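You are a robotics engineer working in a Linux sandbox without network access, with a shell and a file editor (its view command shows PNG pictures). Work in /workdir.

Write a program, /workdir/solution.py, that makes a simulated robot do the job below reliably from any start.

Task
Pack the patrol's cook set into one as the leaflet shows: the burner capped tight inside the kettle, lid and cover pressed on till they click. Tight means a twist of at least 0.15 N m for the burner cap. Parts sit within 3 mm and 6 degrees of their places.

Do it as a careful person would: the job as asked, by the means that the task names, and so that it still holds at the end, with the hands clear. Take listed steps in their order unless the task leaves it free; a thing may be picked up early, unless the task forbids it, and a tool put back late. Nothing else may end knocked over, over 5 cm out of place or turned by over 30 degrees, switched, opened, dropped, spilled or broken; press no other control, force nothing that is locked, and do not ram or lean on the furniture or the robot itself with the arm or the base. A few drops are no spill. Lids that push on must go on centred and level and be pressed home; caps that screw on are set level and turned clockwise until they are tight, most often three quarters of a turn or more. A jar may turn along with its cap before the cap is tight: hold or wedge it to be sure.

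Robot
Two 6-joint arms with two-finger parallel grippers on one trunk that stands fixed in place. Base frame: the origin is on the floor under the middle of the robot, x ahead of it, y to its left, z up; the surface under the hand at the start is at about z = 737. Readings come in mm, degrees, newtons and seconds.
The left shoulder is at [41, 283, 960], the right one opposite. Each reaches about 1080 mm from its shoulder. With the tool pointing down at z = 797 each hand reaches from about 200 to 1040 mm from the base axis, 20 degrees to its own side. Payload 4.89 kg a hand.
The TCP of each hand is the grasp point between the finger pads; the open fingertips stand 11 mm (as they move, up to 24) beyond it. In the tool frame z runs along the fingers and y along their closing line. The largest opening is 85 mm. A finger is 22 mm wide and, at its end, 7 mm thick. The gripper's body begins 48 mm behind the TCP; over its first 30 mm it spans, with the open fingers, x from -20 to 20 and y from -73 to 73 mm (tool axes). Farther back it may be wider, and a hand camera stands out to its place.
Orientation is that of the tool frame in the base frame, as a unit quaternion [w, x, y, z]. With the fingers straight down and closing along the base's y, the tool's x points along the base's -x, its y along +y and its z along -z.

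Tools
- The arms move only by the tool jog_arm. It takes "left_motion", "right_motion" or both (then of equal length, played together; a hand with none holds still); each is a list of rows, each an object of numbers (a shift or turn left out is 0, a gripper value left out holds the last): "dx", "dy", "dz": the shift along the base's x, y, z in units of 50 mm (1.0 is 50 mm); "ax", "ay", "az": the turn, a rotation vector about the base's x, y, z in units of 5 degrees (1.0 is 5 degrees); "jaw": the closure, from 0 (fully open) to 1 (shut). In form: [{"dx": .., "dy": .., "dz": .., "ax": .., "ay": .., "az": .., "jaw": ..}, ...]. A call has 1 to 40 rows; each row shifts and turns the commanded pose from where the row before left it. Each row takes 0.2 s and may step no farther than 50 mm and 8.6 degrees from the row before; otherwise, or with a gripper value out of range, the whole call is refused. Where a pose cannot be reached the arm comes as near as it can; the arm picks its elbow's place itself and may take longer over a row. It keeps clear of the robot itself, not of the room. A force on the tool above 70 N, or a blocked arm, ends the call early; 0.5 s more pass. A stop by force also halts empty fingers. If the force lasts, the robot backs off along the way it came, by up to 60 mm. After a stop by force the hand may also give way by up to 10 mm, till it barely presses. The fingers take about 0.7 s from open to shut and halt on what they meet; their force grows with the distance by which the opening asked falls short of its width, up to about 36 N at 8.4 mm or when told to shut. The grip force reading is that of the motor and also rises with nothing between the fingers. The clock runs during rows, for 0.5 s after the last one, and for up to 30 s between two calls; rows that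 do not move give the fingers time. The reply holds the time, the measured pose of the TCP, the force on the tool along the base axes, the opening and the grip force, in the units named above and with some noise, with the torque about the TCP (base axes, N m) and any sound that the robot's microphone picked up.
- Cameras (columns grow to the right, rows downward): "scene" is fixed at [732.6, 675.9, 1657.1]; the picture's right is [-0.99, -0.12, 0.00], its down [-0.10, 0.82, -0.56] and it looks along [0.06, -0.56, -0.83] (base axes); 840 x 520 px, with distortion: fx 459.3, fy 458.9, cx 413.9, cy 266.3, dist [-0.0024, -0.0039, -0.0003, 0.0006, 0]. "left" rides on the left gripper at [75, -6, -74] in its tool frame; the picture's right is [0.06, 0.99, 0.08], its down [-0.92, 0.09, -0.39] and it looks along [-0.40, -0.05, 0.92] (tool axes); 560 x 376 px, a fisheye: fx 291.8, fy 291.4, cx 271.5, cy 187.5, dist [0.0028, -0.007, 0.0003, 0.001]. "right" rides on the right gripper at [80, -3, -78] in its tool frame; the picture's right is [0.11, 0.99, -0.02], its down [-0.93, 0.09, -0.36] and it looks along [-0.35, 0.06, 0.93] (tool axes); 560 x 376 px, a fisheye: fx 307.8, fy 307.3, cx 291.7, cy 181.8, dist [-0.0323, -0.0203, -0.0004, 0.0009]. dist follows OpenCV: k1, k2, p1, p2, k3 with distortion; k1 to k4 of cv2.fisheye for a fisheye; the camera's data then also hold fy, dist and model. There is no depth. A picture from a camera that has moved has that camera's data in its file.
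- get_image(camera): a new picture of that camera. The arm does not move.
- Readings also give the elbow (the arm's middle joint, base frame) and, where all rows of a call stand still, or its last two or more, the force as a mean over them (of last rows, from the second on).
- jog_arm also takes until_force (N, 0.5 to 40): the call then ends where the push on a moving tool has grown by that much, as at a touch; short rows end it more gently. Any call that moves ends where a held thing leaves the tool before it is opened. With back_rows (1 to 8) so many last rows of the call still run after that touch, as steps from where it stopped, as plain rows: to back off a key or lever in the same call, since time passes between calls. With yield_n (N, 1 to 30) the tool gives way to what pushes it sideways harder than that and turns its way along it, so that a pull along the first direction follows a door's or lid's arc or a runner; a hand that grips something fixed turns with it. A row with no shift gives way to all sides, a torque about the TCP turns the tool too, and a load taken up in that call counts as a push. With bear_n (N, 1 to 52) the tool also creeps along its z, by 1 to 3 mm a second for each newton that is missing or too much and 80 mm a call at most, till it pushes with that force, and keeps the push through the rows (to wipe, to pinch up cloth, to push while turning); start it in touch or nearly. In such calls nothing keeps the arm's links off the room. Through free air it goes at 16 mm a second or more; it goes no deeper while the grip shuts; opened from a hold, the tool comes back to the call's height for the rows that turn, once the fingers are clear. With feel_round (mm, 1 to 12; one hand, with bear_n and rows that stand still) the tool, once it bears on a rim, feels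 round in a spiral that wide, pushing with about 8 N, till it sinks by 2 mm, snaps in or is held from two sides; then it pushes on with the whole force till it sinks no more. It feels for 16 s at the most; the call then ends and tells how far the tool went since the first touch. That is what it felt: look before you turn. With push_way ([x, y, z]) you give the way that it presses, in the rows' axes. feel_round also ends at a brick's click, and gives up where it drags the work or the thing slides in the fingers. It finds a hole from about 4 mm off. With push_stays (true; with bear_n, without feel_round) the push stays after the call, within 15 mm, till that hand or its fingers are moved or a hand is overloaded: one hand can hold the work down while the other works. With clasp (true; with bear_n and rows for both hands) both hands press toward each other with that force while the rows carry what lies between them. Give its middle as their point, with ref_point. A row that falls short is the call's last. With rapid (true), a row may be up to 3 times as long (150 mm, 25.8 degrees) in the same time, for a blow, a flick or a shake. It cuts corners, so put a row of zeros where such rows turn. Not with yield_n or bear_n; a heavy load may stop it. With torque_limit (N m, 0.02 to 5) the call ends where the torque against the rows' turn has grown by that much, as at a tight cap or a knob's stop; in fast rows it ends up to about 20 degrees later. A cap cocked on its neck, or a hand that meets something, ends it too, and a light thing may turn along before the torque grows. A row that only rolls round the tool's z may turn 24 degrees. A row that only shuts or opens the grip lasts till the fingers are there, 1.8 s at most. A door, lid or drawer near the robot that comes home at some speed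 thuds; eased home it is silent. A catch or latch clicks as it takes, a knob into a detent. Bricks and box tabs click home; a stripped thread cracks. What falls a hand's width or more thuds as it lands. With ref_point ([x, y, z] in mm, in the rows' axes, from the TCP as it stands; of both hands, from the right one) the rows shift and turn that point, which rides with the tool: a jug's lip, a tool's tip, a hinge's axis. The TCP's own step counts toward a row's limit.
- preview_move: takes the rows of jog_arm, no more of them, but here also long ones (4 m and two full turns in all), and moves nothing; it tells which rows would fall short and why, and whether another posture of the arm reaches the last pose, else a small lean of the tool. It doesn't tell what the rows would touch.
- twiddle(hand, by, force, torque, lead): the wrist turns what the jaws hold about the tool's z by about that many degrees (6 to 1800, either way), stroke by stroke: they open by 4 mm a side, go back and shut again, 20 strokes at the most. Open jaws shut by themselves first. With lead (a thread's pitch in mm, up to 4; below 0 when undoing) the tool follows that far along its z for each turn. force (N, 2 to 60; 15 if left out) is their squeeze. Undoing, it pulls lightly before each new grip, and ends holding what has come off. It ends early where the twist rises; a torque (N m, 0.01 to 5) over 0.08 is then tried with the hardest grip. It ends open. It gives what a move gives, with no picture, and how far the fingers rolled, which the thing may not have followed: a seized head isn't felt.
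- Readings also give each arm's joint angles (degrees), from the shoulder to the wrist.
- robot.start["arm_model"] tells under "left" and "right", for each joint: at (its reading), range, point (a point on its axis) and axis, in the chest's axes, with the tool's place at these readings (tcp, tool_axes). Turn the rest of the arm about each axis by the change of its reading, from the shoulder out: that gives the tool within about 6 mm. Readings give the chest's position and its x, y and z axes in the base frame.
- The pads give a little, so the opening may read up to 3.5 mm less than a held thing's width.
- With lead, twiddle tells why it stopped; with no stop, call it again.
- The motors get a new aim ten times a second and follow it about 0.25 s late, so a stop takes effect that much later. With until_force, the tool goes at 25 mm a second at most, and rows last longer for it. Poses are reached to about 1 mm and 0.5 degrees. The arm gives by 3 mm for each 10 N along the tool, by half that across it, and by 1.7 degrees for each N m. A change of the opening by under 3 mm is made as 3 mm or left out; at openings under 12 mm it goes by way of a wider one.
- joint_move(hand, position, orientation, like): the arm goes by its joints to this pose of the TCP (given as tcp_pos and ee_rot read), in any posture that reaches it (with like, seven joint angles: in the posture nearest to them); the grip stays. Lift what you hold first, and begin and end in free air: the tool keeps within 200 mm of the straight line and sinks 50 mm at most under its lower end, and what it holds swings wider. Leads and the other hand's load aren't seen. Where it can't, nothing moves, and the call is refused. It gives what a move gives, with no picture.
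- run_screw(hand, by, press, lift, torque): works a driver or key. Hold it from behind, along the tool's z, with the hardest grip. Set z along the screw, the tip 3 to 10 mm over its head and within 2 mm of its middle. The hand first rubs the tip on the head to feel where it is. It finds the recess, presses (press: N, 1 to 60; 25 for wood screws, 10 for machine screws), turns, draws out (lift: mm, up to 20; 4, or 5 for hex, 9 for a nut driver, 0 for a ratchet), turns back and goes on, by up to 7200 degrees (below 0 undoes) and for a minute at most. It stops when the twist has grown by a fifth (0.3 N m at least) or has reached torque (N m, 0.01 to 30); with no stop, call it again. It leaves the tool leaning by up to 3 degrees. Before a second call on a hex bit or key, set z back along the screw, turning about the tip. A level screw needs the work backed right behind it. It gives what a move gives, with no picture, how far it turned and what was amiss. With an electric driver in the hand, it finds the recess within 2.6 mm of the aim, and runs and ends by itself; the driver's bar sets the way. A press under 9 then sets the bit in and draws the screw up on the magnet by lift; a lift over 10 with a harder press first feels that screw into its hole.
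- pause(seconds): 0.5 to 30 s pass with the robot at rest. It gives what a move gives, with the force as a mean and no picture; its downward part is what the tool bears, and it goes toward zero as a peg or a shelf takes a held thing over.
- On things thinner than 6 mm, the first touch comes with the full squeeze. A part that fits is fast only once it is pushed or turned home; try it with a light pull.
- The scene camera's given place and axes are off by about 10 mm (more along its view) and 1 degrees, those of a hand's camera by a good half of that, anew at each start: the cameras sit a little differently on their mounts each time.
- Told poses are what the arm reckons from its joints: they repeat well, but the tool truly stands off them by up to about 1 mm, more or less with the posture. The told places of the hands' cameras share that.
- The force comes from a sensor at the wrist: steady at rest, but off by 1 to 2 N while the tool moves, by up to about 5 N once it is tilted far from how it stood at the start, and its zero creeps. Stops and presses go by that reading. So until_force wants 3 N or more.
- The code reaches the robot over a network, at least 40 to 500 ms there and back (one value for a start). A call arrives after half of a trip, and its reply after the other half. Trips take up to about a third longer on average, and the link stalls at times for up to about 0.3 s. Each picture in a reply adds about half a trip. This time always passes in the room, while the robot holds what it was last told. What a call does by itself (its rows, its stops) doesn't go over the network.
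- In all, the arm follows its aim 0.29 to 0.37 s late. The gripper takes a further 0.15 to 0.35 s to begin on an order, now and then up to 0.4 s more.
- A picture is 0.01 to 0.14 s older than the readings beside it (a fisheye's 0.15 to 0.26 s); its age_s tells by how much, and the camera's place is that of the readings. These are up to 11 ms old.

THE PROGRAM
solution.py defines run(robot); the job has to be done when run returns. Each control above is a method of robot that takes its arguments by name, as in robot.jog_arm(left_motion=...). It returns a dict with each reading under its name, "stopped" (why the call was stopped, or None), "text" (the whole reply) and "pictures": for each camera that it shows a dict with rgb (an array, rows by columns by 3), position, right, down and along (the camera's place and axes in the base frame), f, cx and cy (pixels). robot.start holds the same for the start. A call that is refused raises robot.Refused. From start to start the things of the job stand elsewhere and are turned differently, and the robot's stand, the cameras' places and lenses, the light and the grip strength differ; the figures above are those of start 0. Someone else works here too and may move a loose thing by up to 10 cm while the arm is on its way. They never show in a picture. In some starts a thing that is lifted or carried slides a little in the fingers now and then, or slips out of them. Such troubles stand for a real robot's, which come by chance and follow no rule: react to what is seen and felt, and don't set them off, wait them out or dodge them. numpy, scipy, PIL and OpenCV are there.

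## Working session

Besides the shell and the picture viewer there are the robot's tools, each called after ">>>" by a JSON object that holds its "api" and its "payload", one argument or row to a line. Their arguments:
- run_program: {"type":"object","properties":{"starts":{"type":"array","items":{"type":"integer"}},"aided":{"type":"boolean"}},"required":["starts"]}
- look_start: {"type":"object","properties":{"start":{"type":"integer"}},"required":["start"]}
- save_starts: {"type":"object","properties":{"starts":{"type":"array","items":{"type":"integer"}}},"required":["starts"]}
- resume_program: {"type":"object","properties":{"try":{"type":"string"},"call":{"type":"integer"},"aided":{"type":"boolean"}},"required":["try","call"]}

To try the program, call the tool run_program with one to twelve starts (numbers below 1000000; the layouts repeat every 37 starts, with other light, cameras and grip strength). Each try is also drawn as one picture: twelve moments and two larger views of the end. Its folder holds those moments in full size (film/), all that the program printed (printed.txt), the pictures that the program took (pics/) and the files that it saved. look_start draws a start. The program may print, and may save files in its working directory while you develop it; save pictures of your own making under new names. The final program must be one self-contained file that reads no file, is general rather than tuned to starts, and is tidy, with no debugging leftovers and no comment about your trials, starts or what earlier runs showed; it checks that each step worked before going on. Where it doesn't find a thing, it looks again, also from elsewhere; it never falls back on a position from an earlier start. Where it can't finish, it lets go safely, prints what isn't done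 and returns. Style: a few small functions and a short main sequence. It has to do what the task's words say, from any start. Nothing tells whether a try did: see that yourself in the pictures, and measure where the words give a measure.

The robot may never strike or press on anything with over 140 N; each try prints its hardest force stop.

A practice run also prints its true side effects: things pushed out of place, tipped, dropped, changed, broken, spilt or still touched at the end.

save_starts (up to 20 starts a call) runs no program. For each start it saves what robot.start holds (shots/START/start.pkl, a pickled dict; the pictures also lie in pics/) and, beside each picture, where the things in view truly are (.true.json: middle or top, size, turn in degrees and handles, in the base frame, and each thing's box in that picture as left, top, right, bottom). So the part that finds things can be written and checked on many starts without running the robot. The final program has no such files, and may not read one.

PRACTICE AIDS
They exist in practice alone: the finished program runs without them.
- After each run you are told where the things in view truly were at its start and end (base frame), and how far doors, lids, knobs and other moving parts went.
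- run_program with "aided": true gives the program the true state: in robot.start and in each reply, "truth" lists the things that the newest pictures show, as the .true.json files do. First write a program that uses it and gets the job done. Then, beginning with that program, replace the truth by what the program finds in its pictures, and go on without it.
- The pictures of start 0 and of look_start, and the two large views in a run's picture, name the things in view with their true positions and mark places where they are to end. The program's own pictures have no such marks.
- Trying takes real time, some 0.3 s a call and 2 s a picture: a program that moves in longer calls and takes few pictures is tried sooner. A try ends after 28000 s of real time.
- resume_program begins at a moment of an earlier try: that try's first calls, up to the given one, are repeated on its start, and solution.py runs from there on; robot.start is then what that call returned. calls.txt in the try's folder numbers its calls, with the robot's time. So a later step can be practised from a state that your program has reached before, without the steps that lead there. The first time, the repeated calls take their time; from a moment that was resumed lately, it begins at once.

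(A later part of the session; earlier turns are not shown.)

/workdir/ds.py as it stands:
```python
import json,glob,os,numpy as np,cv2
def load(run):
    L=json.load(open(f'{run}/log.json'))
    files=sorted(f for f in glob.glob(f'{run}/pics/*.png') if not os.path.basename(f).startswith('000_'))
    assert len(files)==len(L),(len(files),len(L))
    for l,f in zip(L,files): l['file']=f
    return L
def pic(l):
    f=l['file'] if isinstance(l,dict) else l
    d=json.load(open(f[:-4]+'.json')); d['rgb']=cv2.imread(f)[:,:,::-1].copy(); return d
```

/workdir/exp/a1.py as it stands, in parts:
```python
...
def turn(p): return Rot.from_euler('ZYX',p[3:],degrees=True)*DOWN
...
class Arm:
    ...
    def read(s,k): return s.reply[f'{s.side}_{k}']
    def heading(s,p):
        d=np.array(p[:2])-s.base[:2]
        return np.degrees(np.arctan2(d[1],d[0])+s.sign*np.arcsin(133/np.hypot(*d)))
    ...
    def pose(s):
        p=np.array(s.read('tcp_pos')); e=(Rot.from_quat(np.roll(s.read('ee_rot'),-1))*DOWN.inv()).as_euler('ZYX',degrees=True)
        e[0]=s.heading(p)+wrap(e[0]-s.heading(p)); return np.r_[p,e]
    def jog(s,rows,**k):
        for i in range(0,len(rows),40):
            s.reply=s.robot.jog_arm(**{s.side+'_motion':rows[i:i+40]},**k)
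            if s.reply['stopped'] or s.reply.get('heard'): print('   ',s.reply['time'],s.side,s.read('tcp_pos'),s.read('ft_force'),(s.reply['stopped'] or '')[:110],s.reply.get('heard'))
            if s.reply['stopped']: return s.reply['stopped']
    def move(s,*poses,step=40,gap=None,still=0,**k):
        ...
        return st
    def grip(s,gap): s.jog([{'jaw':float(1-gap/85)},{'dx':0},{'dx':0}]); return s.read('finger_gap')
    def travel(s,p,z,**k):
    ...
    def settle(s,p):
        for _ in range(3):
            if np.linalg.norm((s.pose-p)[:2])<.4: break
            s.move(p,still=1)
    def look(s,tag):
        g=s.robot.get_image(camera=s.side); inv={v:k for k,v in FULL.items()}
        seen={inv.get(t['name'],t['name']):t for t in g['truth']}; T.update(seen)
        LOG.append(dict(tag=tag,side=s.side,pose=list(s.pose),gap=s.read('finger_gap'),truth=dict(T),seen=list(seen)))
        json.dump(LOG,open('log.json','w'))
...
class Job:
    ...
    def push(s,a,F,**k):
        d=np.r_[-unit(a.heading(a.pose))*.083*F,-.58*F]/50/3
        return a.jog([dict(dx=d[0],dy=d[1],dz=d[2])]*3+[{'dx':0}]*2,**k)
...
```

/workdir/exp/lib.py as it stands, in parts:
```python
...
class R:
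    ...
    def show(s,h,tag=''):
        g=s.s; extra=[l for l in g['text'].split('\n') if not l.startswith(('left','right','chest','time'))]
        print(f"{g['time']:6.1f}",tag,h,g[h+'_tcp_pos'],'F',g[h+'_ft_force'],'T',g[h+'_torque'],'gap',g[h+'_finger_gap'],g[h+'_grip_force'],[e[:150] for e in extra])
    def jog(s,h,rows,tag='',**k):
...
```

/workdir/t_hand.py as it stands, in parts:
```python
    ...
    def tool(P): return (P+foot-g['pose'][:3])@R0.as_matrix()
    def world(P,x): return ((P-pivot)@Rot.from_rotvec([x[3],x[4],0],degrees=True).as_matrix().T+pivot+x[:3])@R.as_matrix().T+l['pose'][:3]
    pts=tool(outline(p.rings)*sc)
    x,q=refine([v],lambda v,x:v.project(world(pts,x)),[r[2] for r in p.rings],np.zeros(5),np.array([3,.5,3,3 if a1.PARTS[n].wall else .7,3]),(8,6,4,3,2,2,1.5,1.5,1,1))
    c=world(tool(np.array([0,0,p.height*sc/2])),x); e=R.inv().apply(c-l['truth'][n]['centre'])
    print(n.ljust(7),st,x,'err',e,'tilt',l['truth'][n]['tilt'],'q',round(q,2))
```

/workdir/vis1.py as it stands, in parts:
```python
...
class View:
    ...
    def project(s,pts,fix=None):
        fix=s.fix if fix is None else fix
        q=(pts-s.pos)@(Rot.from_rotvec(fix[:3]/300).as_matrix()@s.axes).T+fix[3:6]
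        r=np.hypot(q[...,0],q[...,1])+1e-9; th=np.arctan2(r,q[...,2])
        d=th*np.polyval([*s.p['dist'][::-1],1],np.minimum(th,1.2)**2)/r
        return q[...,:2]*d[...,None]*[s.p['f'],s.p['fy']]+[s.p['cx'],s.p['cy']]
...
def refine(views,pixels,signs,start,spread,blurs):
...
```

View /workdir/v/a.png

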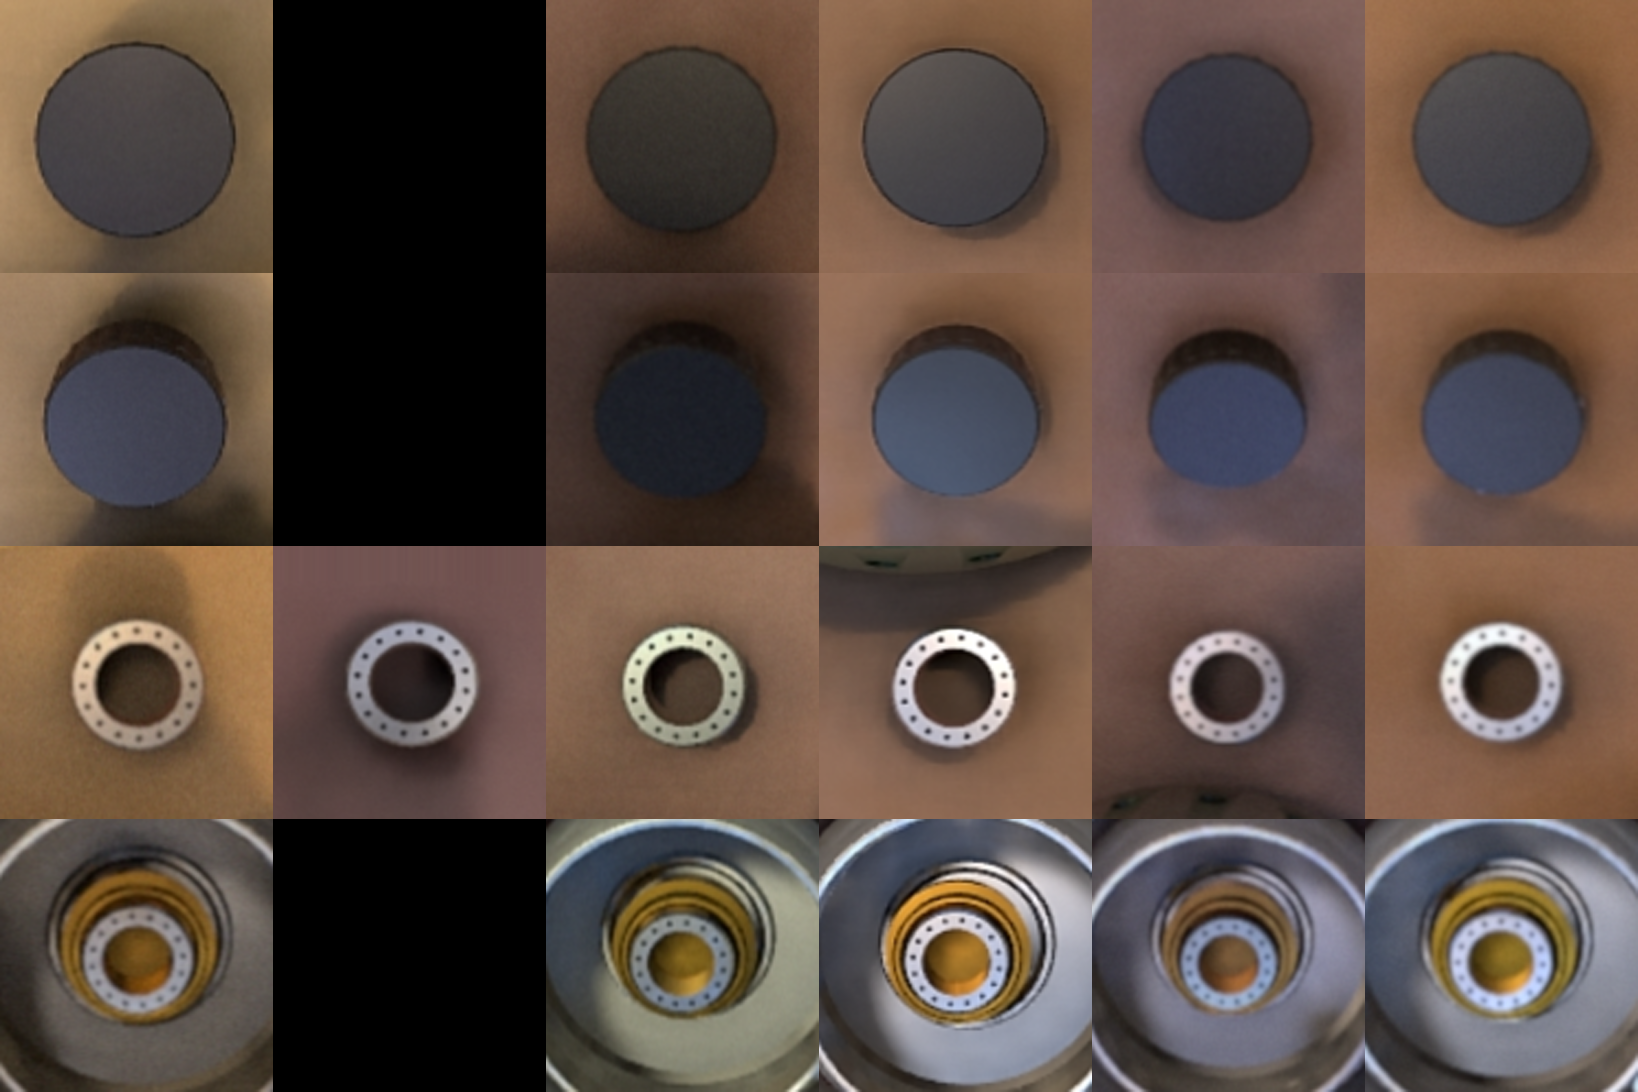

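```bash
cd /workdir && python3 - <<'EOF'
import re
s=open('vis1.py').read()
R=dict(stand=[(82.6,47.2,0),(80.8,48.1,1),(79,5.6,-1)],cap=[(22.5,20.3,-1),(23.9,19,1)])
for n,r in R.items(): s=re.sub(rf"( {n}=Part\([^\[]*)\[.*\]",rf"\g<1>{r}",s)
open('vis1.py','w').write(s)
s=open('t_hand.py').read()
s=s.replace("def world(P,x): return","def world(P,x,l=l): return").replace("@R.as_matrix().T+l['pose']","@a1.turn(l['pose']).as_matrix().T+l['pose']")
s=s.replace("    x,q=refine([v],lambda v,x:v.project(world(pts,x)),","    (x0,q0),(x,q)=[refine([View(pic(m),fix,373)],lambda v,x:v.project(world(pts,x,m)),").replace("1.5,1.5,1,1))","1.5,1.5,1,1)) for m in(g,l)]; x=x-x0")
s=s.replace("'q',round(q,2))","'q',round(q0,2),round(q,2),x0)")
open('t_hand.py','w').write(s)
EOF
python3 t_hand.py | grep -E "^(stand|burner|cap|lid|flame)"; python3 t_loc.py | grep -E " (cap|stand)"
```

```text
stand   0 [ 0.1  0.2  0.5  1.2 -0.1] err [-0.7  0.4  0.5] tilt 1 q 0.41 0.4 [ 0.7 -0.4 -0.4 -0.1 -0.1]
stand   2 [ 0.1  0.   0.4  0.6 -0.2] err [0.1 0.5 0.8] tilt 0 q 0.41 0.42 [-0.5 -0.1  0.3 -0.3 -0.1]
stand   3 [-0.3 -0.   0.4 -0.3  0.1] err [-0.1 -0.1  0.5] tilt 0 q 0.4 0.4 [-0.4  0.4 -1.4 -0.3  0.1]
stand   5 [ 0.2  0.1  0.1 -0.4 -0.2] err [ 0.2 -0.1 -0. ] tilt 0 q 0.36 0.35 [-0.4  0.5 -0.2  0.  -0. ]
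stand   7 [ 0.1  0.1 -0.5  0.5  0.2] err [-0.3 -0.1  0. ] tilt 0 q 0.39 0.4 [ 0.  -0.2  0.8 -0.4 -0.2]
stand   11 [-0.4  0.3  0.3 -0.4 -0.3] err [-0.6  0.5 -0.1] tilt 0 q 0.45 0.42 [ 0.4  0.2 -1.4 -0.2 -0. ]
burner  0 [-0.1  0.4  3.6  0.1  0.4] err [0.2 0.  0.3] tilt 0 q 0.74 0.74 [-0.3  0.5 -0.4 -0.1 -0.8]
burner  2 [ 0.9  0.2 -1.4 -0.6  2. ] err [ 1.   0.6 -1.7] tilt 0 q 0.49 0.78 [-1.2 -0.5  1.8  0.5 -3.3]
burner  3 [-0.6  0.2  0.9  0.3 -1.5] err [-0.3  0.3  1.3] tilt 0 q 0.63 0.43 [-1.2  0.3  0.1  0.  -1.6]
burner  5 [ 0.5  0.2 -0.8  0.1  1.3] err [ 1.4  0.5 -0.8] tilt 0 q 0.49 0.61 [-1.2 -0.3  0.6 -0.1 -2.3]
burner  7 [ 0.3  0.3 -0.3  0.   0.2] err [-0.4  0.6  0.5] tilt 0 q 0.71 0.68 [-0.2 -0.2 -0.2  0.  -1.4]
burner  11 [-0.5  0.  -0.1  0.4  0.1] err [ 0.  -1.   0.3] tilt 0 q 0.72 0.65 [-0.5  0.6 -0.3 -0.1 -1.6]
flame   0 [ 0.   0.1  0.2 -0.1 -0. ] err [0.5 0.4 0.1] tilt 0 q 0.95 0.93 [-1.   0.1 -0.1  0.  -0. ]
flame   3 [-0.   0.1  0.2 -0.  -0.2] err [-0.2  0.6 -0.3] tilt 0 q 0.81 0.8 [-1.3  0.2  0.1 -0.1 -0.8]
flame   5 [-0.  -0.3  0.2 -0.3 -1.6] err [0.8 0.4 0. ] tilt 0 q 0.62 0.76 [-1.4  0.3  0.   0.2  1.2]
flame   7 [-0.1  0.3 -0.1  0.   0.5] err [0.6 0.2 0.2] tilt 1 q 0.76 0.92 [-1.3  0.2  0.1 -0.1 -1.4]
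flame   11 [-0.2  0.   0.1  0.1  0. ] err [-0.7 -0.   0.2] tilt 1 q 0.94 0.95 [-0.3  0.6  0.2 -0.  -0.8]
cap     0 [-0.5 -0.1  0.1  0.  -0. ] err [-0.3  0.7  0.5] tilt 0 q 0.51 0.49 [ 0.3 -0.3 -0.8 -0.1 -0.4]
cap     3 [0.  0.1 0.2 0.2 0.5] err [-0.7 -0.2  0.4] tilt 1 q 0.3 0.37 [ 0.9 -0.4 -0.4 -0.3 -3.1]
cap     5 [-0.   0.5  0.4 -0.2 -2.5] err [-0.2  0.6  1. ] tilt 0 q 0.5 0.46 [ 0.4  0.1 -1.1  0.1 -0.3]
cap     7 [ 0.  -0.3 -0.4 -0.   0.2] err [-0.5  1.  -0.3] tilt 0 q 0.42 0.41 [ 0.5 -0.2 -1.2 -0.3 -2.7]
cap     11 [-0.2 -0.3  0.3 -0.1  0.7] err [-0.3  0.2  0.1] tilt 1 q 0.48 0.44 [ 0.3 -0.1 -1.1 -0.1 -2.5]
lid     0 [ 0.4 -0.5  0.1  1.3 -0.4] err [-0.5 -1.  -0.2] tilt 3 q 0.58 0.38 [ 0.   0.8 -0.3 -0.1  0.1]
lid     3 [ 0.4  0.1 -0.3 -0.1 -0.1] err [ 0.4  0.3 -0.2] tilt 0 q 0.53 0.52 [-0.9  0.4 -0.3  0.2 -0. ]
lid     5 [-0.3 -0.2  0.1 -0.1  0. ] err [-0.3  0.2 -0.2] tilt 1 q 0.55 0.57 [0.1 0.  0.  0.1 0.3]
lid     7 [ 0.   0.1 -0.2  0.1  0.2] err [ 0.1 -0.3 -0.1] tilt 1 q 0.62 0.57 [-0.3  0.2 -0.3  0.3  0.1]
lid     11 [-0.1  0.1 -0.2 -0.2  0.1] err [-0.8  0.1 -0.8] tilt 1 q 0.65 0.6 [ 0.6  0.2 -0.2  0.1 -0.1]
view stand   mean [0.2 0.2 0. ] sd [0.4 0.3 0.4] max 0.7 score 0.62 q 0.64 second 0.17
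view cap     mean [-0.   0.1 -0.4] sd [0.3 0.3 0.3] max 0.7 score 0.41 q 0.66 second 0.12
pre stand   mean [0.  0.3 0.2] sd [0.4 0.4 0.3] max 1.1 score 0.47 q 0.48 second 0.15
pre cap     mean [-0.1  0.2  0.3] sd [0.6 0.4 0.1] max 1.1 score 0.27 q 0.26 second 0.16
near stand   mean [0.  0.2 0.3] sd [0.4 0.5 0.2] max 0.9 score 0.41 q 0.43 second 0.14
near cap     mean [-0.1  0.1  0.7] sd [0.2 0.4 0.2] max 0.7 score 0.26 q 0.25 second 0.14
stack cap     mean [-0.4 -0.   0.2] sd [0.4 0.2 0.4] max 0.9 score 0.29 q 0.36 second 0.18
```

```bash
cd /workdir && grep -n -A14 "PACK cap" runs/013_start0/printed.txt | cut -c1-220; grep -h "screw" runs/013_start{3,5,7,11}/printed.txt | cut -c1-200; t=$(grep "down cap" runs/013_start0/printed.txt | awk '{print $1}'); echo $t; grep -n torque_limit runs/013_start0/calls.txt | cut -c1-100; head -3 runs/013_start0/calls.txt | cut -c1-200; wc -l runs/013_start0/calls.txt
```

```text
62:PACK cap right [19.  0.  0.]
63-  434.1 gripped cap off [ 0.5  0.5 20.1] tilt 0 gap 48.3 Fz -0.2 
64-  436.8 lifted cap off [ 0.   0.4 19.6] tilt 0 gap 48.3 Fz -1.0 
65-  439.9 carried cap off [ 0.2 -0.4 19.4] tilt 0 gap 48.3 Fz -0.2 
66-    450.5 right [752.4, -18.7, 807.9] [0.2, -0.3, 0.7] stopped in row 4 (right hand): the force on the tool changed by as much as was asked; the commanded pose now l None
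67-  touch cap dz 0.7 True
68-  450.5 down cap off [ 0.5 -0.1 19.9] tilt 1 gap 48.3 Fz 0.7 
69-  screw 152 [-0.6, 0.6, 14.9] [ 0.  -0.2 -0.4] [0.5, -0.9, 13.0] [0.01, 0.25, -0.01] [-0.7 -0.1 -1.2] rel 181.0 143.0 [777.0, 797.0] 0
70-  screw 455 [-0.9, -0.9, 14.4] [ 0.6 -0.3 -0.3] [1.7, -0.2, 10.4] [-0.02, 0.04, 0.0] [ 0.2 -0.2 -1.5] rel 122.0 141.0 [775.0, 796.0] 0
71-  screw 751 [1.1, 0.1, 31.8] [-0.2  0.  -8.3] [2.2, -0.7, 28.2] [-0.11, 0.05, 0.09] [ -0.1  -0.7 -10.2] rel 299.0 20.0 [774.0, 794.0] 0
72-  screw 1054 [0.7, -0.3, 31.9] [ 0.1 -0.1 -7.9] [0.3, -1.4, 26.1] [-0.08, 0.06, 0.13] [ -1.1  -0.6 -10.8] rel 300.0 80.0 [774.0, 794.0] 0
73-    549.2 right [753.6, -18.6, 807.6] [-1.3, -0.5, 4.8] stopped in row 3 (right hand): the torque grew by the amount asked; the commanded pose is now the measured one None
74-  screw 1064 [-0.3, -0.3, 44.7] [ 0.3 -0.2 -1. ] [-1.3, -0.5, 4.8] [0.03, 0.02, -0.06] [ 1.2  0.1 -0.3] rel 311.0 83.0 [774.0, 795.0] 0
75-  offsets {'large': (1, -2, 4), 'medium': (0, 0, 8), 'small': (-1, 2, 12), 'kettle': (-1, 2, 16), 'burner': (2, 1, 20), 'flame': (1, 0, 34), 'cap': (2, 1, 37)}
76-PACK simmer left [1. 0. 0.]
  screw 152 [-1.3, 0.1, 14.6] [-0.1 -0.2 -0.4] [0.0, 0.6, 13.3] [-0.03, 0.09, 0.01] [-0.8 -0.7 -0.8] rel 6.0 -155.0 [787.0, 807.0] 0
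  screw 455 [-0.8, 0.8, 14.3] [ 0.2  0.  -0.1] [0.4, -0.2, 11.4] [0.08, -0.02, 0.01] [-0.1 -0.1 -1.9] rel 309.0 -156.0 [785.0, 805.0] 0
  screw 751 [0.2, 0.3, 47.4] [-0.3  0.2 -0.3] [0.0, -0.1, 43.3] [-0.14, 0.23, 0.01] [-0.2  0.  -1.7] rel 245.0 -157.0 [783.0, 803.0] 0
  screw 847 [-0.5, -1.1, 46.6] [0.  0.  0.1] [-1.5, -0.1, 6.3] [-0.14, 0.03, -0.06] [ 0.4  0.6 -0.1] rel 338.0 -160.0 [783.0, 803.0] 0
  screw 160 [0.4, 0.8, 15.1] [-0.5 -0.2 -0.6] [0.7, 0.7, 13.6] [-0.07, 0.09, -0.01] [-0.5 -0.1 -1.4] rel 47.0 133.0 [784.0, 803.0] 0
  screw 456 [-0.2, 0.5, 14.6] [-0.6 -0.5 -0.5] [-1.0, 0.1, 12.4] [-0.04, 0.16, 0.0] [-0.7 -0.4 -1.9] rel 340.0 130.0 [783.0, 802.0] 0
  screw 726 [-1.5, 0.3, 47.6] [ 0.3 -0.2 -1.3] [-0.8, 0.3, 4.1] [0.01, 0.09, -0.05] [ 0.2 -0.1 -1.5] rel 248.0 129.0 [781.0, 801.0] 1
  screw 160 [1.3, -1.2, 13.1] [-0.1  0.1 -0.3] [1.1, 0.8, 12.0] [0.09, 0.19, 0.01] [-0.4 -0.2 -1.4] rel 127.0 39.0 [787.0, 807.0] 0
  screw 464 [-0.5, -0.4, 12.8] [ 0.1 -0.2 -0.6] [1.6, 0.0, 9.7] [0.13, 0.19, 0.02] [-0.4  0.2 -2.3] rel 70.0 38.0 [786.0, 806.0] 0
  screw 696 [0.9, 0.4, 41.2] [-0.8 -0.2 -0.9] [0.6, 0.5, 3.5] [0.03, 0.11, -0.03] [-0.2 -0.4 -1.3] rel 296.0 32.0 [785.0, 805.0] 0
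  screw 160 [-1.0, -0.6, 14.0] [-0.1  0.3 -0.7] [0.8, -2.3, 12.7] [0.14, -0.01, 0.03] [-0.1  0.2 -1.4] rel 251.0 -100.0 [780.0, 800.0] 0
  screw 455 [-0.4, 0.1, 14.5] [-0.1  0.4 -1.1] [-0.8, -0.4, 10.8] [0.08, 0.03, 0.03] [ 0.4  0.2 -2.3] rel 184.0 -103.0 [779.0, 798.0] 0
  screw 655 [-1.0, -1.8, 44.2] [-0.5 -0.1 -1.8] [-0.4, -1.0, 3.7] [0.25, 0.07, -0.02] [ 0.2 -0.6 -1.9] rel 22.0 -105.0 [778.0, 798.0] 1
450.5
1 3.1 s jog_arm
2 5.8 s jog_arm
3 6.1 s get_image
391 runs/013_start0/calls.txt
```

```bash
cd /workdir && grep -n " 450.5 s\| 451" runs/013_start0/calls.txt; cat > exp/e6.py <<'EOF'
import sys; sys.path.insert(0,'/workdir/exp')
from a1 import *
import a1
def run(robot):
    a=Arm.__new__(Arm); a.robot=robot;a.side='right';a.sign=-1;a.base=np.array([60,-420,960.]); a.reply=robot.pause(seconds=.5)
    s=Job.__new__(Job); c=a.pose[:2]; top=a.pose[2]-20.3+11
    def rep(t): a.look('x'); print(t,a.reply['time'],np.round(a.pose,1)[:4],a.read('finger_gap'),a.read('ft_force'),a.read('torque'),'rel',(T['burner']['yaw']-T['cap']['yaw'])%360,T['burner']['yaw'],T['cap']['centre'],T['cap']['tilt'],T['kettle']['centre'],T['kettle']['yaw'],T['stand']['yaw'])
    rep('start'); a.grip(53); a.move(a.pose+[0,0,20,0,0,0]); hd=a.heading(a.pose)
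    for k in range(4):
        p=np.r_[c,top+23.2+4,hd+160,0,0]; a.move(p,gap=28,still=2); a.settle(p)
        a.move(p-[0,0,12,0,0,0],step=2,until_force=4); rep('touch')
        F=25 if k<2 else 50
        s.push(a,F); rep('push')
        st=a.jog([{'az':-1.6,'dz':-2/45/50}]*40,torque_limit=.25); rep(f'turned {bool(st)}')
        if not st: s.push(a,-F)
        a.move(a.pose+[0,0,6,0,0,0])
    for lim in (.1,.15,.2,.3):
        a.move(a.pose-[0,0,12,0,0,0],step=2,until_force=4); s.push(a,50)
        st=a.jog([{'az':.5}]*14,torque_limit=lim); rep(f'undo {lim} {bool(st)}')
        if not st: s.push(a,-50)
        a.move(a.pose+[0,0,6,0,0,0])
EOF
cp exp/e6.py solution.py
```

```text
262:262 450.5 s jog_arm
```

>>> {"api": "resume_program", "payload": {
  "try": "013_start0",
  "call": 262,
  "aided": true
}}

```text
start 0: the program ran to its end; ended at 582 s after 67 calls; force stops 0; side effects: the hand isn't clear of cook cap; picture: runs/014_start0/film.png
truly, at the start (base frame, mm): cooker stand middle [830.0, -123.0, 762.0], turned 174.0 degrees; large billy middle [593.0, -305.0, 764.0], turned -10.0 degrees; medium billy middle [785.0, -321.0, 766.0], turned 9.0 degrees; small billy middle [608.0, -480.0, 768.0], turned -108.0 degrees; camp kettle middle [685.0, 145.0, 768.0], turned 54.0 degrees; spirit burner middle [810.0, 271.0, 750.0], turned 155.0 degrees; flame ring middle [607.0, 44.0, 746.0], turned 73.0 degrees; simmer ring middle [651.0, 293.0, 744.0], turned -120.0 degrees; burner cap middle [634.0, -87.0, 747.0], turned 114.0 degrees; camp kettle lid middle [864.0, 445.0, 749.0], turned -135.0 degrees; cooker cover middle [897.0, 126.0, 775.0], turned -99.0 degrees
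truly, at the end (base frame, mm): cooker stand middle [752.0, -19.0, 762.0], turned 174.0 degrees; large billy middle [753.0, -20.0, 768.0], turned 10.0 degrees; medium billy middle [754.0, -18.0, 773.0], turned 29.0 degrees; small billy middle [754.0, -15.0, 779.0], turned -65.0 degrees; camp kettle middle [755.0, -14.0, 783.0], turned 44.0 degrees; spirit burner middle [755.0, -14.0, 770.0], turned 136.0 degrees; flame ring middle [754.0, -14.0, 781.0], turned 72.0 degrees; simmer ring middle [651.0, 293.0, 744.0], turned -120.0 degrees; burner cap middle [755.0, -14.0, 785.0], turned -167.0 degrees; camp kettle lid middle [864.0, 445.0, 749.0], turned -135.0 degrees; cooker cover middle [897.0, 126.0, 775.0], turned -99.0 degrees; cook set leaflet middle [1095.0, -106.0, 866.0], turned -110.0 degrees
.0 128.0 [754.0, -18.0, 784.0] 0 [753.0, -18.0, 783.0] 43.0 174.0
    544.1 right [752.9, -18.5, 817.0] [-1.0, 0.0, 3.9] stopped in row 2 (right hand): the torque grew by the amount asked; the commanded pose is now the measured one None
turned True 544.1 [752.9 -18.5 817.  179.4] 35.9 [-1.0, 0.0, 3.9] [-0.03, 0.07, -0.04] rel 311.0 126.0 [754.0, -17.0, 785.0] 0 [754.0, -18.0, 783.0] 43.0 174.0
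    547.4 right [753.3, -18.7, 818.7] [0.2, -0.1, 0.7] stopped in row 4 (right hand): the force on the tool changed by as much as was asked; the commanded pose now l None
    551.1 right [753.6, -18.7, 818.8] [-1.0, -1.7, 6.8] stopped in row 2 (right hand): the torque grew by the amount asked; the commanded pose is now the measured one None
undo 0.1 True 551.1 [753.6 -18.7 818.8 179.8] 25.1 [-1.0, -1.7, 6.8] [-0.02, 0.07, 0.0] rel 311.0 127.0 [755.0, -17.0, 784.0] 0 [754.0, -17.0, 783.0] 43.0 174.0
    555.2 right [754.3, -18.6, 819.1] [0.2, 0.2, 1.3] stopped in row 5 (right hand): the force on the tool changed by as much as was asked; the commanded pose now l None
    559.5 right [754.6, -18.9, 818.5] [-2.0, -1.3, 9.7] stopped in row 2 (right hand): the torque grew by the amount asked; the commanded pose is now the measured one None
undo 0.15 True 559.5 [754.6 -18.9 818.5 180.2] 25.1 [-2.0, -1.3, 9.7] [-0.02, 0.14, -0.03] rel 310.0 127.0 [756.0, -15.0, 784.0] 0 [755.0, -17.0, 783.0] 43.0 174.0
    SHORT right [755. -19. 824. 180.   2.  -1.] [755. -19. 822. 180.   2.  -1.] 689.4104092318744
    563.8 right [755.0, -19.1, 819.1] [0.4, 0.0, 1.2] stopped in row 4 (right hand): the force on the tool changed by as much as was asked; the commanded pose now l None
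    567.7 right [754.8, -19.9, 818.5] [0.1, -1.3, 8.3] stopped in row 3 (right hand): the torque grew by the amount asked; the commanded pose is now the measured one None
undo 0.2 True 567.7 [754.8 -19.9 818.5 181.2] 25.7 [0.1, -1.3, 8.3] [0.0, 0.05, 0.01] rel 309.0 127.0 [756.0, -14.0, 784.0] 0 [755.0, -16.0, 783.0] 43.0 174.0
    571.7 right [754.6, -19.9, 819.2] [0.0, 0.0, 1.3] stopped in row 4 (right hand): the force on the tool changed by as much as was asked; the commanded pose now l None
undo 0.3 False 578.2 [754.8 -19.7 817.2 195.3] 26.7 [2.2, -2.4, 48.7] [0.0, 0.33, -0.17] rel 304.0 136.0 [755.0, -11.0, 784.0] 1 [755.0, -14.0, 783.0] 44.0 174.0
    580.5 right [754.6, -19.4, 819.5] [0.3, 0.2, 0.1] stopped in row 5 (right hand): the held thing left the tool; the commanded pose is now the measured one None
```

```bash
cd /workdir && grep -v "stopped in" runs/014_start0/printed.txt | cut -c1-200
```

```text
start 451.8 [752.3 -18.7 808.   18.2] 48.3 [0.1, -0.2, 0.3] [0.04, -0.04, -0.01] rel 30.0 144.0 [752.0, -19.0, 788.0] 0 [752.0, -19.0, 783.0] 45.0 174.0
touch 462.7 [752.4 -18.9 822.3 180.1] 28.4 [0.2, -0.1, 0.9] [0.02, 0.01, -0.02] rel 31.0 145.0 [752.0, -19.0, 788.0] 0 [752.0, -19.0, 783.0] 45.0 174.0
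push 465.9 [752.4 -19.2 821.1 180.3] 25.7 [-1.5, -1.9, 26.1] [-0.09, 0.02, -0.01] rel 30.0 145.0 [752.0, -18.0, 788.0] 0 [752.0, -18.0, 783.0] 45.0 174.0
turned False 475.4 [ 752.4  -19.2  819.6 -139.3] 24.8 [1.7, -0.7, 21.2] [-0.13, -0.12, 0.01] rel 348.0 143.0 [752.0, -19.0, 786.0] 0 [752.0, -19.0, 783.0] 44.0 174.0
touch 495.4 [752.3 -18.7 820.6 180.5] 28.1 [0.2, 0.0, 1.5] [-0.02, 0.0, -0.03] rel 348.0 143.0 [752.0, -19.0, 786.0] 0 [752.0, -19.0, 783.0] 44.0 174.0
push 497.8 [752.4 -19.1 819.4 180.5] 28.9 [-0.7, 0.0, 24.7] [-0.06, 0.04, -0.02] rel 348.0 143.0 [752.0, -19.0, 786.0] 0 [752.0, -19.0, 783.0] 44.0 174.0
turned False 507.3 [ 752.4  -18.8  817.9 -138.9] 28.9 [0.8, -0.1, 21.9] [-0.02, 0.05, 0.08] rel 295.0 131.0 [752.0, -19.0, 784.0] 0 [752.0, -19.0, 783.0] 43.0 174.0
touch 523.9 [752.6 -18.8 818.7 180.3] 28.1 [0.3, -0.1, 0.8] [0.01, 0.0, -0.02] rel 294.0 130.0 [752.0, -19.0, 785.0] 0 [752.0, -19.0, 783.0] 43.0 174.0
push 527.2 [752.3 -18.7 816.4 180.3] 33.2 [-0.1, -1.8, 48.7] [-0.07, 0.27, -0.03] rel 295.0 130.0 [753.0, -19.0, 784.0] 0 [753.0, -18.0, 783.0] 43.0 174.0
turned True 529.5 [752.9 -18.6 818.7 161.2] 24.3 [-1.5, -0.7, 7.9] [-0.17, 0.12, -0.06] rel 312.0 128.0 [754.0, -17.0, 784.0] 0 [753.0, -18.0, 783.0] 43.0 174.0
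    SHORT right [753. -19. 825. 161.   1.  -1.] [753. -19. 821. 161.   1.  -1.] 692.7954121297802
touch 539.3 [752.1 -18.4 818.7 180.5] 28.1 [0.2, -0.1, 1.2] [-0.01, 0.01, -0.01] rel 311.0 128.0 [753.0, -19.0, 785.0] 0 [753.0, -18.0, 783.0] 43.0 174.0
push 542.5 [752.2 -18.9 816.  180.8] 32.4 [-0.4, -1.1, 48.9] [-0.09, 0.22, -0.03] rel 311.0 128.0 [754.0, -18.0, 784.0] 0 [753.0, -18.0, 783.0] 43.0 174.0
turned True 544.1 [752.9 -18.5 817.  179.4] 35.9 [-1.0, 0.0, 3.9] [-0.03, 0.07, -0.04] rel 311.0 126.0 [754.0, -17.0, 785.0] 0 [754.0, -18.0, 783.0] 43.0 174.0
undo 0.1 True 551.1 [753.6 -18.7 818.8 179.8] 25.1 [-1.0, -1.7, 6.8] [-0.02, 0.07, 0.0] rel 311.0 127.0 [755.0, -17.0, 784.0] 0 [754.0, -17.0, 783.0] 43.0 174.0
undo 0.15 True 559.5 [754.6 -18.9 818.5 180.2] 25.1 [-2.0, -1.3, 9.7] [-0.02, 0.14, -0.03] rel 310.0 127.0 [756.0, -15.0, 784.0] 0 [755.0, -17.0, 783.0] 43.0 174.0
    SHORT right [755. -19. 824. 180.   2.  -1.] [755. -19. 822. 180.   2.  -1.] 689.4104092318744
undo 0.2 True 567.7 [754.8 -19.9 818.5 181.2] 25.7 [0.1, -1.3, 8.3] [0.0, 0.05, 0.01] rel 309.0 127.0 [756.0, -14.0, 784.0] 0 [755.0, -16.0, 783.0] 43.0 174.0
undo 0.3 False 578.2 [754.8 -19.7 817.2 195.3] 26.7 [2.2, -2.4, 48.7] [0.0, 0.33, -0.17] rel 304.0 136.0 [755.0, -11.0, 784.0] 1 [755.0, -14.0, 783.0] 44.0 174.0
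```

```bash
cd /workdir && for s in 0 3 11; do grep offsets runs/013_start$s/printed.txt | tail -5 | tr -d "'" | cut -c1-260; done; cat > exp/e6.py <<'EOF'
import sys; sys.path.insert(0,'/workdir/exp')
from a1 import *
import a1
def run(robot):
    a=Arm.__new__(Arm); a.robot=robot;a.side='right';a.sign=-1;a.base=np.array([60,-420,960.]); a.reply=robot.pause(seconds=.5)
    s=Job.__new__(Job); home=a.pose
    def rep(t): a.look('x'); print(t,a.reply['time'],np.round(a.pose-home,1)[:4],a.read('finger_gap'),a.read('grip_force'),a.read('ft_force'),a.read('torque'),'rel',(T['burner']['yaw']-T['cap']['yaw'])%360,T['burner']['yaw'],'capyaw',round(a.pose[3]-T['cap']['yaw']),T['cap']['centre'],T['kettle']['centre'])
    rep('start'); hd=a.heading(a.pose)
    def stroke(F,n):
        s.push(a,F); a.jog([{'az':-1.6,'dz':-2/45/50}]*n); rep('stroke'); s.push(a,-a.read('ft_force')[2])
    for k in range(2):
        a.grip(53); a.move(np.r_[home[:2],home[2]+3-k*1.7,hd+160,0,0],still=2); a.grip(0); stroke(20,40)
    for k in range(6):
        a.grip(53); a.move(np.r_[home[:2],home[2]+.5,hd+k*7,0,0],still=2); a.grip(0); rep('gripped'); z=a.pose[2]; out=[]
        for i in range(6):
            s.push(a,9); out.append((a.read('ft_force')[2],round(float(a.pose[2]-z),1)))
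            if a.pose[2]<z-4: break
        print(out); s.push(a,-a.read('ft_force')[2])
    a.grip(53); a.move(np.r_[home[:2],home[2]+.5,hd+90,0,0],still=2); a.grip(0); s.push(a,48); rep('pushed')
    for i in range(10):
        a.jog([{'az':-1}]+[{'dx':0}]*3); rep('step')
    s.push(a,-a.read('ft_force')[2]); rep('end'); print(' '*3000)
EOF
cp exp/e6.py solution.py
```

```text
  offsets {large: (1, -2, 4), medium: (0, 0, 8), small: (0, 1, 12), kettle: (0, 0, 16), burner: (0, 0, 20), flame: (0, -1, 34)}
  offsets {large: (1, -2, 4), medium: (0, 0, 8), small: (-1, 2, 12), kettle: (-1, 2, 16), burner: (2, 1, 20), flame: (1, 0, 34), cap: (2, 1, 37)}
  offsets {large: (1, -2, 4), medium: (0, 0, 8), small: (-1, 2, 12), kettle: (-1, 1, 16), burner: (0, -1, 20), flame: (0, -2, 34), cap: (0, -1, 37), simmer: (0, 0, 46)}
  offsets {large: (1, -2, 4), medium: (0, 0, 8), small: (-1, 2, 12), kettle: (-1, 0, 16), burner: (0, -1, 20), flame: (0, -2, 34), cap: (0, -1, 37), simmer: (0, 0, 46), lid: (-1, 0, 70)}
  offsets {large: (1, -1, 4), medium: (0, 1, 8), small: (-1, 3, 12), kettle: (-1, 0, 16), burner: (0, -1, 20), flame: (0, -2, 34), cap: (0, -1, 37), simmer: (0, 0, 46), lid: (-1, 0, 70), cover: (0, 0, 42)}
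  offsets {large: (-1, 1, 4), medium: (-1, 1, 8), small: (0, 0, 12), kettle: (0, 0, 16), burner: (0, 0, 20), flame: (0, 0, 35)}
  offsets {large: (-1, 1, 4), medium: (-1, 1, 8), small: (0, 1, 12), kettle: (0, 1, 16), burner: (1, 2, 20), flame: (0, 2, 35), cap: (1, 2, 37)}
  offsets {large: (-1, 1, 4), medium: (-1, 1, 8), small: (0, 1, 12), kettle: (0, 0, 16), burner: (1, 0, 20), flame: (0, 1, 35), cap: (1, 0, 37), simmer: (0, -1, 46)}
  offsets {large: (-1, 2, 4), medium: (-1, 1, 8), small: (0, 1, 12), kettle: (0, 0, 16), burner: (0, 1, 20), flame: (0, 1, 35), cap: (0, 1, 37), simmer: (0, -1, 46), lid: (0, 0, 70)}
  offsets {large: (-1, 2, 4), medium: (-1, 1, 8), small: (0, 1, 12), kettle: (-1, 0, 16), burner: (0, 1, 20), flame: (-1, 1, 35), cap: (0, 1, 37), simmer: (-1, 0, 46), lid: (-1, 0, 70), cover: (0, 0, 43)}
  offsets {large: (0, 0, 4), medium: (1, 0, 7), small: (0, 0, 11), kettle: (1, 1, 16), burner: (1, 0, 19), flame: (0, 0, 34)}
  offsets {large: (0, 0, 4), medium: (1, 0, 7), small: (0, 0, 11), kettle: (1, 1, 16), burner: (0, -2, 19), flame: (0, -2, 34), cap: (0, -2, 36)}
  offsets {large: (0, 0, 4), medium: (1, 0, 7), small: (0, 0, 11), kettle: (1, 0, 16), burner: (1, -2, 19), flame: (0, -2, 34), cap: (1, -2, 36), simmer: (1, -1, 46)}
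  offsets {large: (0, 0, 4), medium: (1, 0, 7), small: (0, 0, 11), kettle: (0, 1, 16), burner: (0, -2, 19), flame: (-1, -2, 34), cap: (0, -2, 36), simmer: (0, -1, 46), lid: (0, 1, 69)}
  offsets {large: (0, 0, 4), medium: (1, 0, 7), small: (0, 0, 11), kettle: (0, 0, 16), burner: (0, -2, 19), flame: (-1, -2, 34), cap: (0, -2, 36), simmer: (0, -1, 46), lid: (0, 0, 69), cover: (0, 0, 42)}
```

>>> {"api": "resume_program", "payload": {
  "try": "013_start0",
  "call": 262,
  "aided": true
}}

```text
start 0: the program ran to its end; ended at 655 s after 106 calls; force stops 0; side effects: cook cap is still touched; picture: runs/015_start0/film.png
truly, at the start (base frame, mm): cooker stand middle [830.0, -123.0, 762.0], turned 174.0 degrees; large billy middle [593.0, -305.0, 764.0], turned -10.0 degrees; medium billy middle [785.0, -321.0, 766.0], turned 9.0 degrees; small billy middle [608.0, -480.0, 768.0], turned -108.0 degrees; camp kettle middle [685.0, 145.0, 768.0], turned 54.0 degrees; spirit burner middle [810.0, 271.0, 750.0], turned 155.0 degrees; flame ring middle [607.0, 44.0, 746.0], turned 73.0 degrees; simmer ring middle [651.0, 293.0, 744.0], turned -120.0 degrees; burner cap middle [634.0, -87.0, 747.0], turned 114.0 degrees; camp kettle lid middle [864.0, 445.0, 749.0], turned -135.0 degrees; cooker cover middle [897.0, 126.0, 775.0], turned -99.0 degrees
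truly, at the end (base frame, mm): cooker stand middle [752.0, -19.0, 762.0], turned 174.0 degrees; large billy middle [753.0, -21.0, 768.0], turned 10.0 degrees; medium billy middle [753.0, -19.0, 773.0], turned 28.0 degrees; small billy middle [753.0, -17.0, 779.0], turned -68.0 degrees; camp kettle middle [753.0, -18.0, 783.0], turned 40.0 degrees; spirit burner middle [750.0, -20.0, 770.0], turned 86.0 degrees; simmer ring middle [651.0, 293.0, 744.0], turned -120.0 degrees; burner cap middle [750.0, -20.0, 785.0], turned 146.0 degrees; camp kettle lid middle [864.0, 445.0, 749.0], turned -135.0 degrees; cooker cover middle [897.0, 126.0, 775.0], turned -99.0 degrees; cook set leaflet middle [1095.0, -106.0, 866.0], turned -110.0 degrees
```

```bash
cd /workdir && grep -v "stopped in" runs/015_start0/printed.txt | cut -c1-200
```

```text
start 451.8 [0. 0. 0. 0.] 48.3 35.6 [0.1, -0.2, 0.3] [0.04, -0.04, -0.01] rel 30.0 144.0 capyaw -96 [752.0, -19.0, 788.0] [752.0, -19.0, 783.0]
stroke 472.6 [-1.000e-01 -5.000e-01 -1.000e-01 -1.581e+02] 48.9 35.4 [1.3, -0.5, 18.2] [-0.11, 0.1, 0.02] rel 349.0 143.0 capyaw -294 [752.0, -19.0, 786.0] [752.0, -18.0, 783.0]
stroke 500.6 [  -0.3   -0.8   -0.9 -157.1] 47.5 35.5 [-0.8, -0.8, 17.9] [-0.12, 0.19, 0.08] rel 293.0 127.0 capyaw 27 [752.0, -19.0, 784.0] [752.0, -19.0, 783.0]
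gripped 512.2 [ 0.1 -0.3  1.9  2.4] 48.3 35.3 [0.1, -0.1, -0.4] [0.01, 0.01, -0.03] rel 293.0 127.0 capyaw 187 [752.0, -19.0, 785.0] [752.0, -18.0, 783.0]
[(8.6, -0.2), (18.0, -0.4), (27.0, -0.6), (35.9, -0.8), (44.3, -1.0), (31.4, -13.0)]
gripped 532.6 [ 0.2 -0.6  1.1  9.4] 48.3 35.7 [0.0, 0.1, -0.2] [-0.04, 0.0, -0.06] rel 290.0 129.0 capyaw 189 [752.0, -20.0, 785.0] [753.0, -19.0, 783.0]
[(8.9, -0.2), (18.1, -0.4), (27.3, -0.6), (32.6, -2.7), (32.0, -7.9)]
gripped 551.0 [-0.3 -0.6  1.  16.4] 48.9 35.6 [0.1, 0.2, 0.0] [-0.02, 0.0, -0.03] rel 290.0 130.0 capyaw 195 [751.0, -20.0, 785.0] [753.0, -19.0, 783.0]
[(9.0, -0.2), (18.3, -0.4), (27.0, -0.6), (32.4, -2.7), (32.3, -7.7)]
gripped 569.0 [ 0.  -0.2  1.2 23.3] 48.3 35.7 [0.4, -0.3, 0.0] [0.03, 0.04, -0.03] rel 290.0 130.0 capyaw 201 [751.0, -20.0, 785.0] [753.0, -18.0, 783.0]
[(9.3, -0.2), (18.4, -0.4), (27.3, -0.6), (36.4, -0.7), (45.1, -0.9), (39.4, -9.1)]
gripped 589.2 [ 0.2 -0.7  0.5 30.5] 48.3 35.4 [0.2, 0.1, 0.1] [-0.03, 0.03, -0.04] rel 292.0 128.0 capyaw 213 [752.0, -20.0, 785.0] [753.0, -18.0, 783.0]
[(9.3, -0.2), (18.4, -0.4), (27.3, -0.6), (33.5, -2.0), (32.1, -8.0)]
gripped 607.9 [-0.7 -0.3  0.6 37.3] 48.9 35.5 [-0.1, -0.3, -0.4] [0.03, 0.0, -0.04] rel 292.0 129.0 capyaw 219 [751.0, -20.0, 785.0] [753.0, -18.0, 783.0]
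[(8.8, -0.2), (17.8, -0.5), (26.7, -0.7), (33.5, -2.4), (32.7, -7.3)]
pushed 630.0 [ -0.9  -0.7 -10.8  92.3] 48.9 33.5 [0.0, -0.6, 30.3] [0.0, 0.11, 0.0] rel 292.0 128.0 capyaw 275 [752.0, -20.0, 784.0] [753.0, -18.0, 783.0]
step 632.2 [ -0.7  -0.6 -11.1  87.5] 48.9 33.6 [-0.2, -0.4, 30.2] [-0.01, 0.05, 0.02] rel 296.0 128.0 capyaw 274 [752.0, -20.0, 784.0] [753.0, -18.0, 783.0]
step 634.5 [ -1.1  -0.7 -11.2  82.5] 48.9 33.4 [0.5, -0.4, 28.6] [-0.02, 0.05, 0.01] rel 299.0 126.0 capyaw 274 [752.0, -20.0, 784.0] [753.0, -18.0, 783.0]
step 636.7 [ -1.   -0.6 -11.3  77.3] 48.9 33.6 [0.4, -0.2, 28.2] [0.07, 0.03, 0.03] rel 299.0 121.0 capyaw 274 [752.0, -20.0, 784.0] [753.0, -18.0, 783.0]
step 638.9 [ -1.   -0.8 -11.3  72.2] 48.9 33.7 [-0.1, -0.2, 28.7] [-0.06, 0.06, 0.05] rel 300.0 116.0 capyaw -86 [752.0, -20.0, 784.0] [753.0, -18.0, 783.0]
step 641.2 [ -0.9  -0.7 -11.3  67.5] 48.9 33.5 [0.6, -0.6, 28.6] [0.03, 0.04, 0.02] rel 299.0 111.0 capyaw -86 [752.0, -20.0, 784.0] [753.0, -18.0, 783.0]
step 643.4 [ -0.6  -0.3 -11.4  62.7] 48.9 33.5 [0.0, -0.7, 28.2] [0.04, -0.03, 0.03] rel 299.0 106.0 capyaw -86 [752.0, -20.0, 784.0] [753.0, -18.0, 783.0]
step 645.7 [ -0.6  -0.3 -11.4  57.5] 48.9 33.3 [0.1, -0.7, 28.7] [0.02, -0.02, 0.03] rel 299.0 101.0 capyaw -86 [752.0, -20.0, 784.0] [753.0, -18.0, 783.0]
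step 647.9 [ -0.6  -0.3 -11.4  52.3] 48.9 33.3 [0.4, -0.8, 28.7] [0.06, 0.03, 0.03] rel 299.0 96.0 capyaw -87 [752.0, -20.0, 784.0] [753.0, -18.0, 783.0]
step 650.1 [ -0.5  -0.2 -11.5  47.5] 48.9 33.2 [0.1, -0.8, 28.3] [0.05, -0.05, 0.03] rel 299.0 91.0 capyaw -86 [752.0, -19.0, 784.0] [753.0, -18.0, 783.0]
step 652.4 [ -0.5  -0.2 -11.5  42.3] 48.9 33.4 [0.4, -0.8, 27.7] [0.05, 0.02, 0.02] rel 299.0 86.0 capyaw -86 [752.0, -19.0, 784.0] [753.0, -18.0, 783.0]
end 654.8 [ -1.5  -0.6 -10.9  42.1] 48.9 33.4 [0.7, -0.5, 1.4] [0.05, -0.06, -0.03] rel 300.0 86.0 capyaw -86 [750.0, -20.0, 785.0] [753.0, -18.0, 783.0]
                                                                                                                                                                                                        
```

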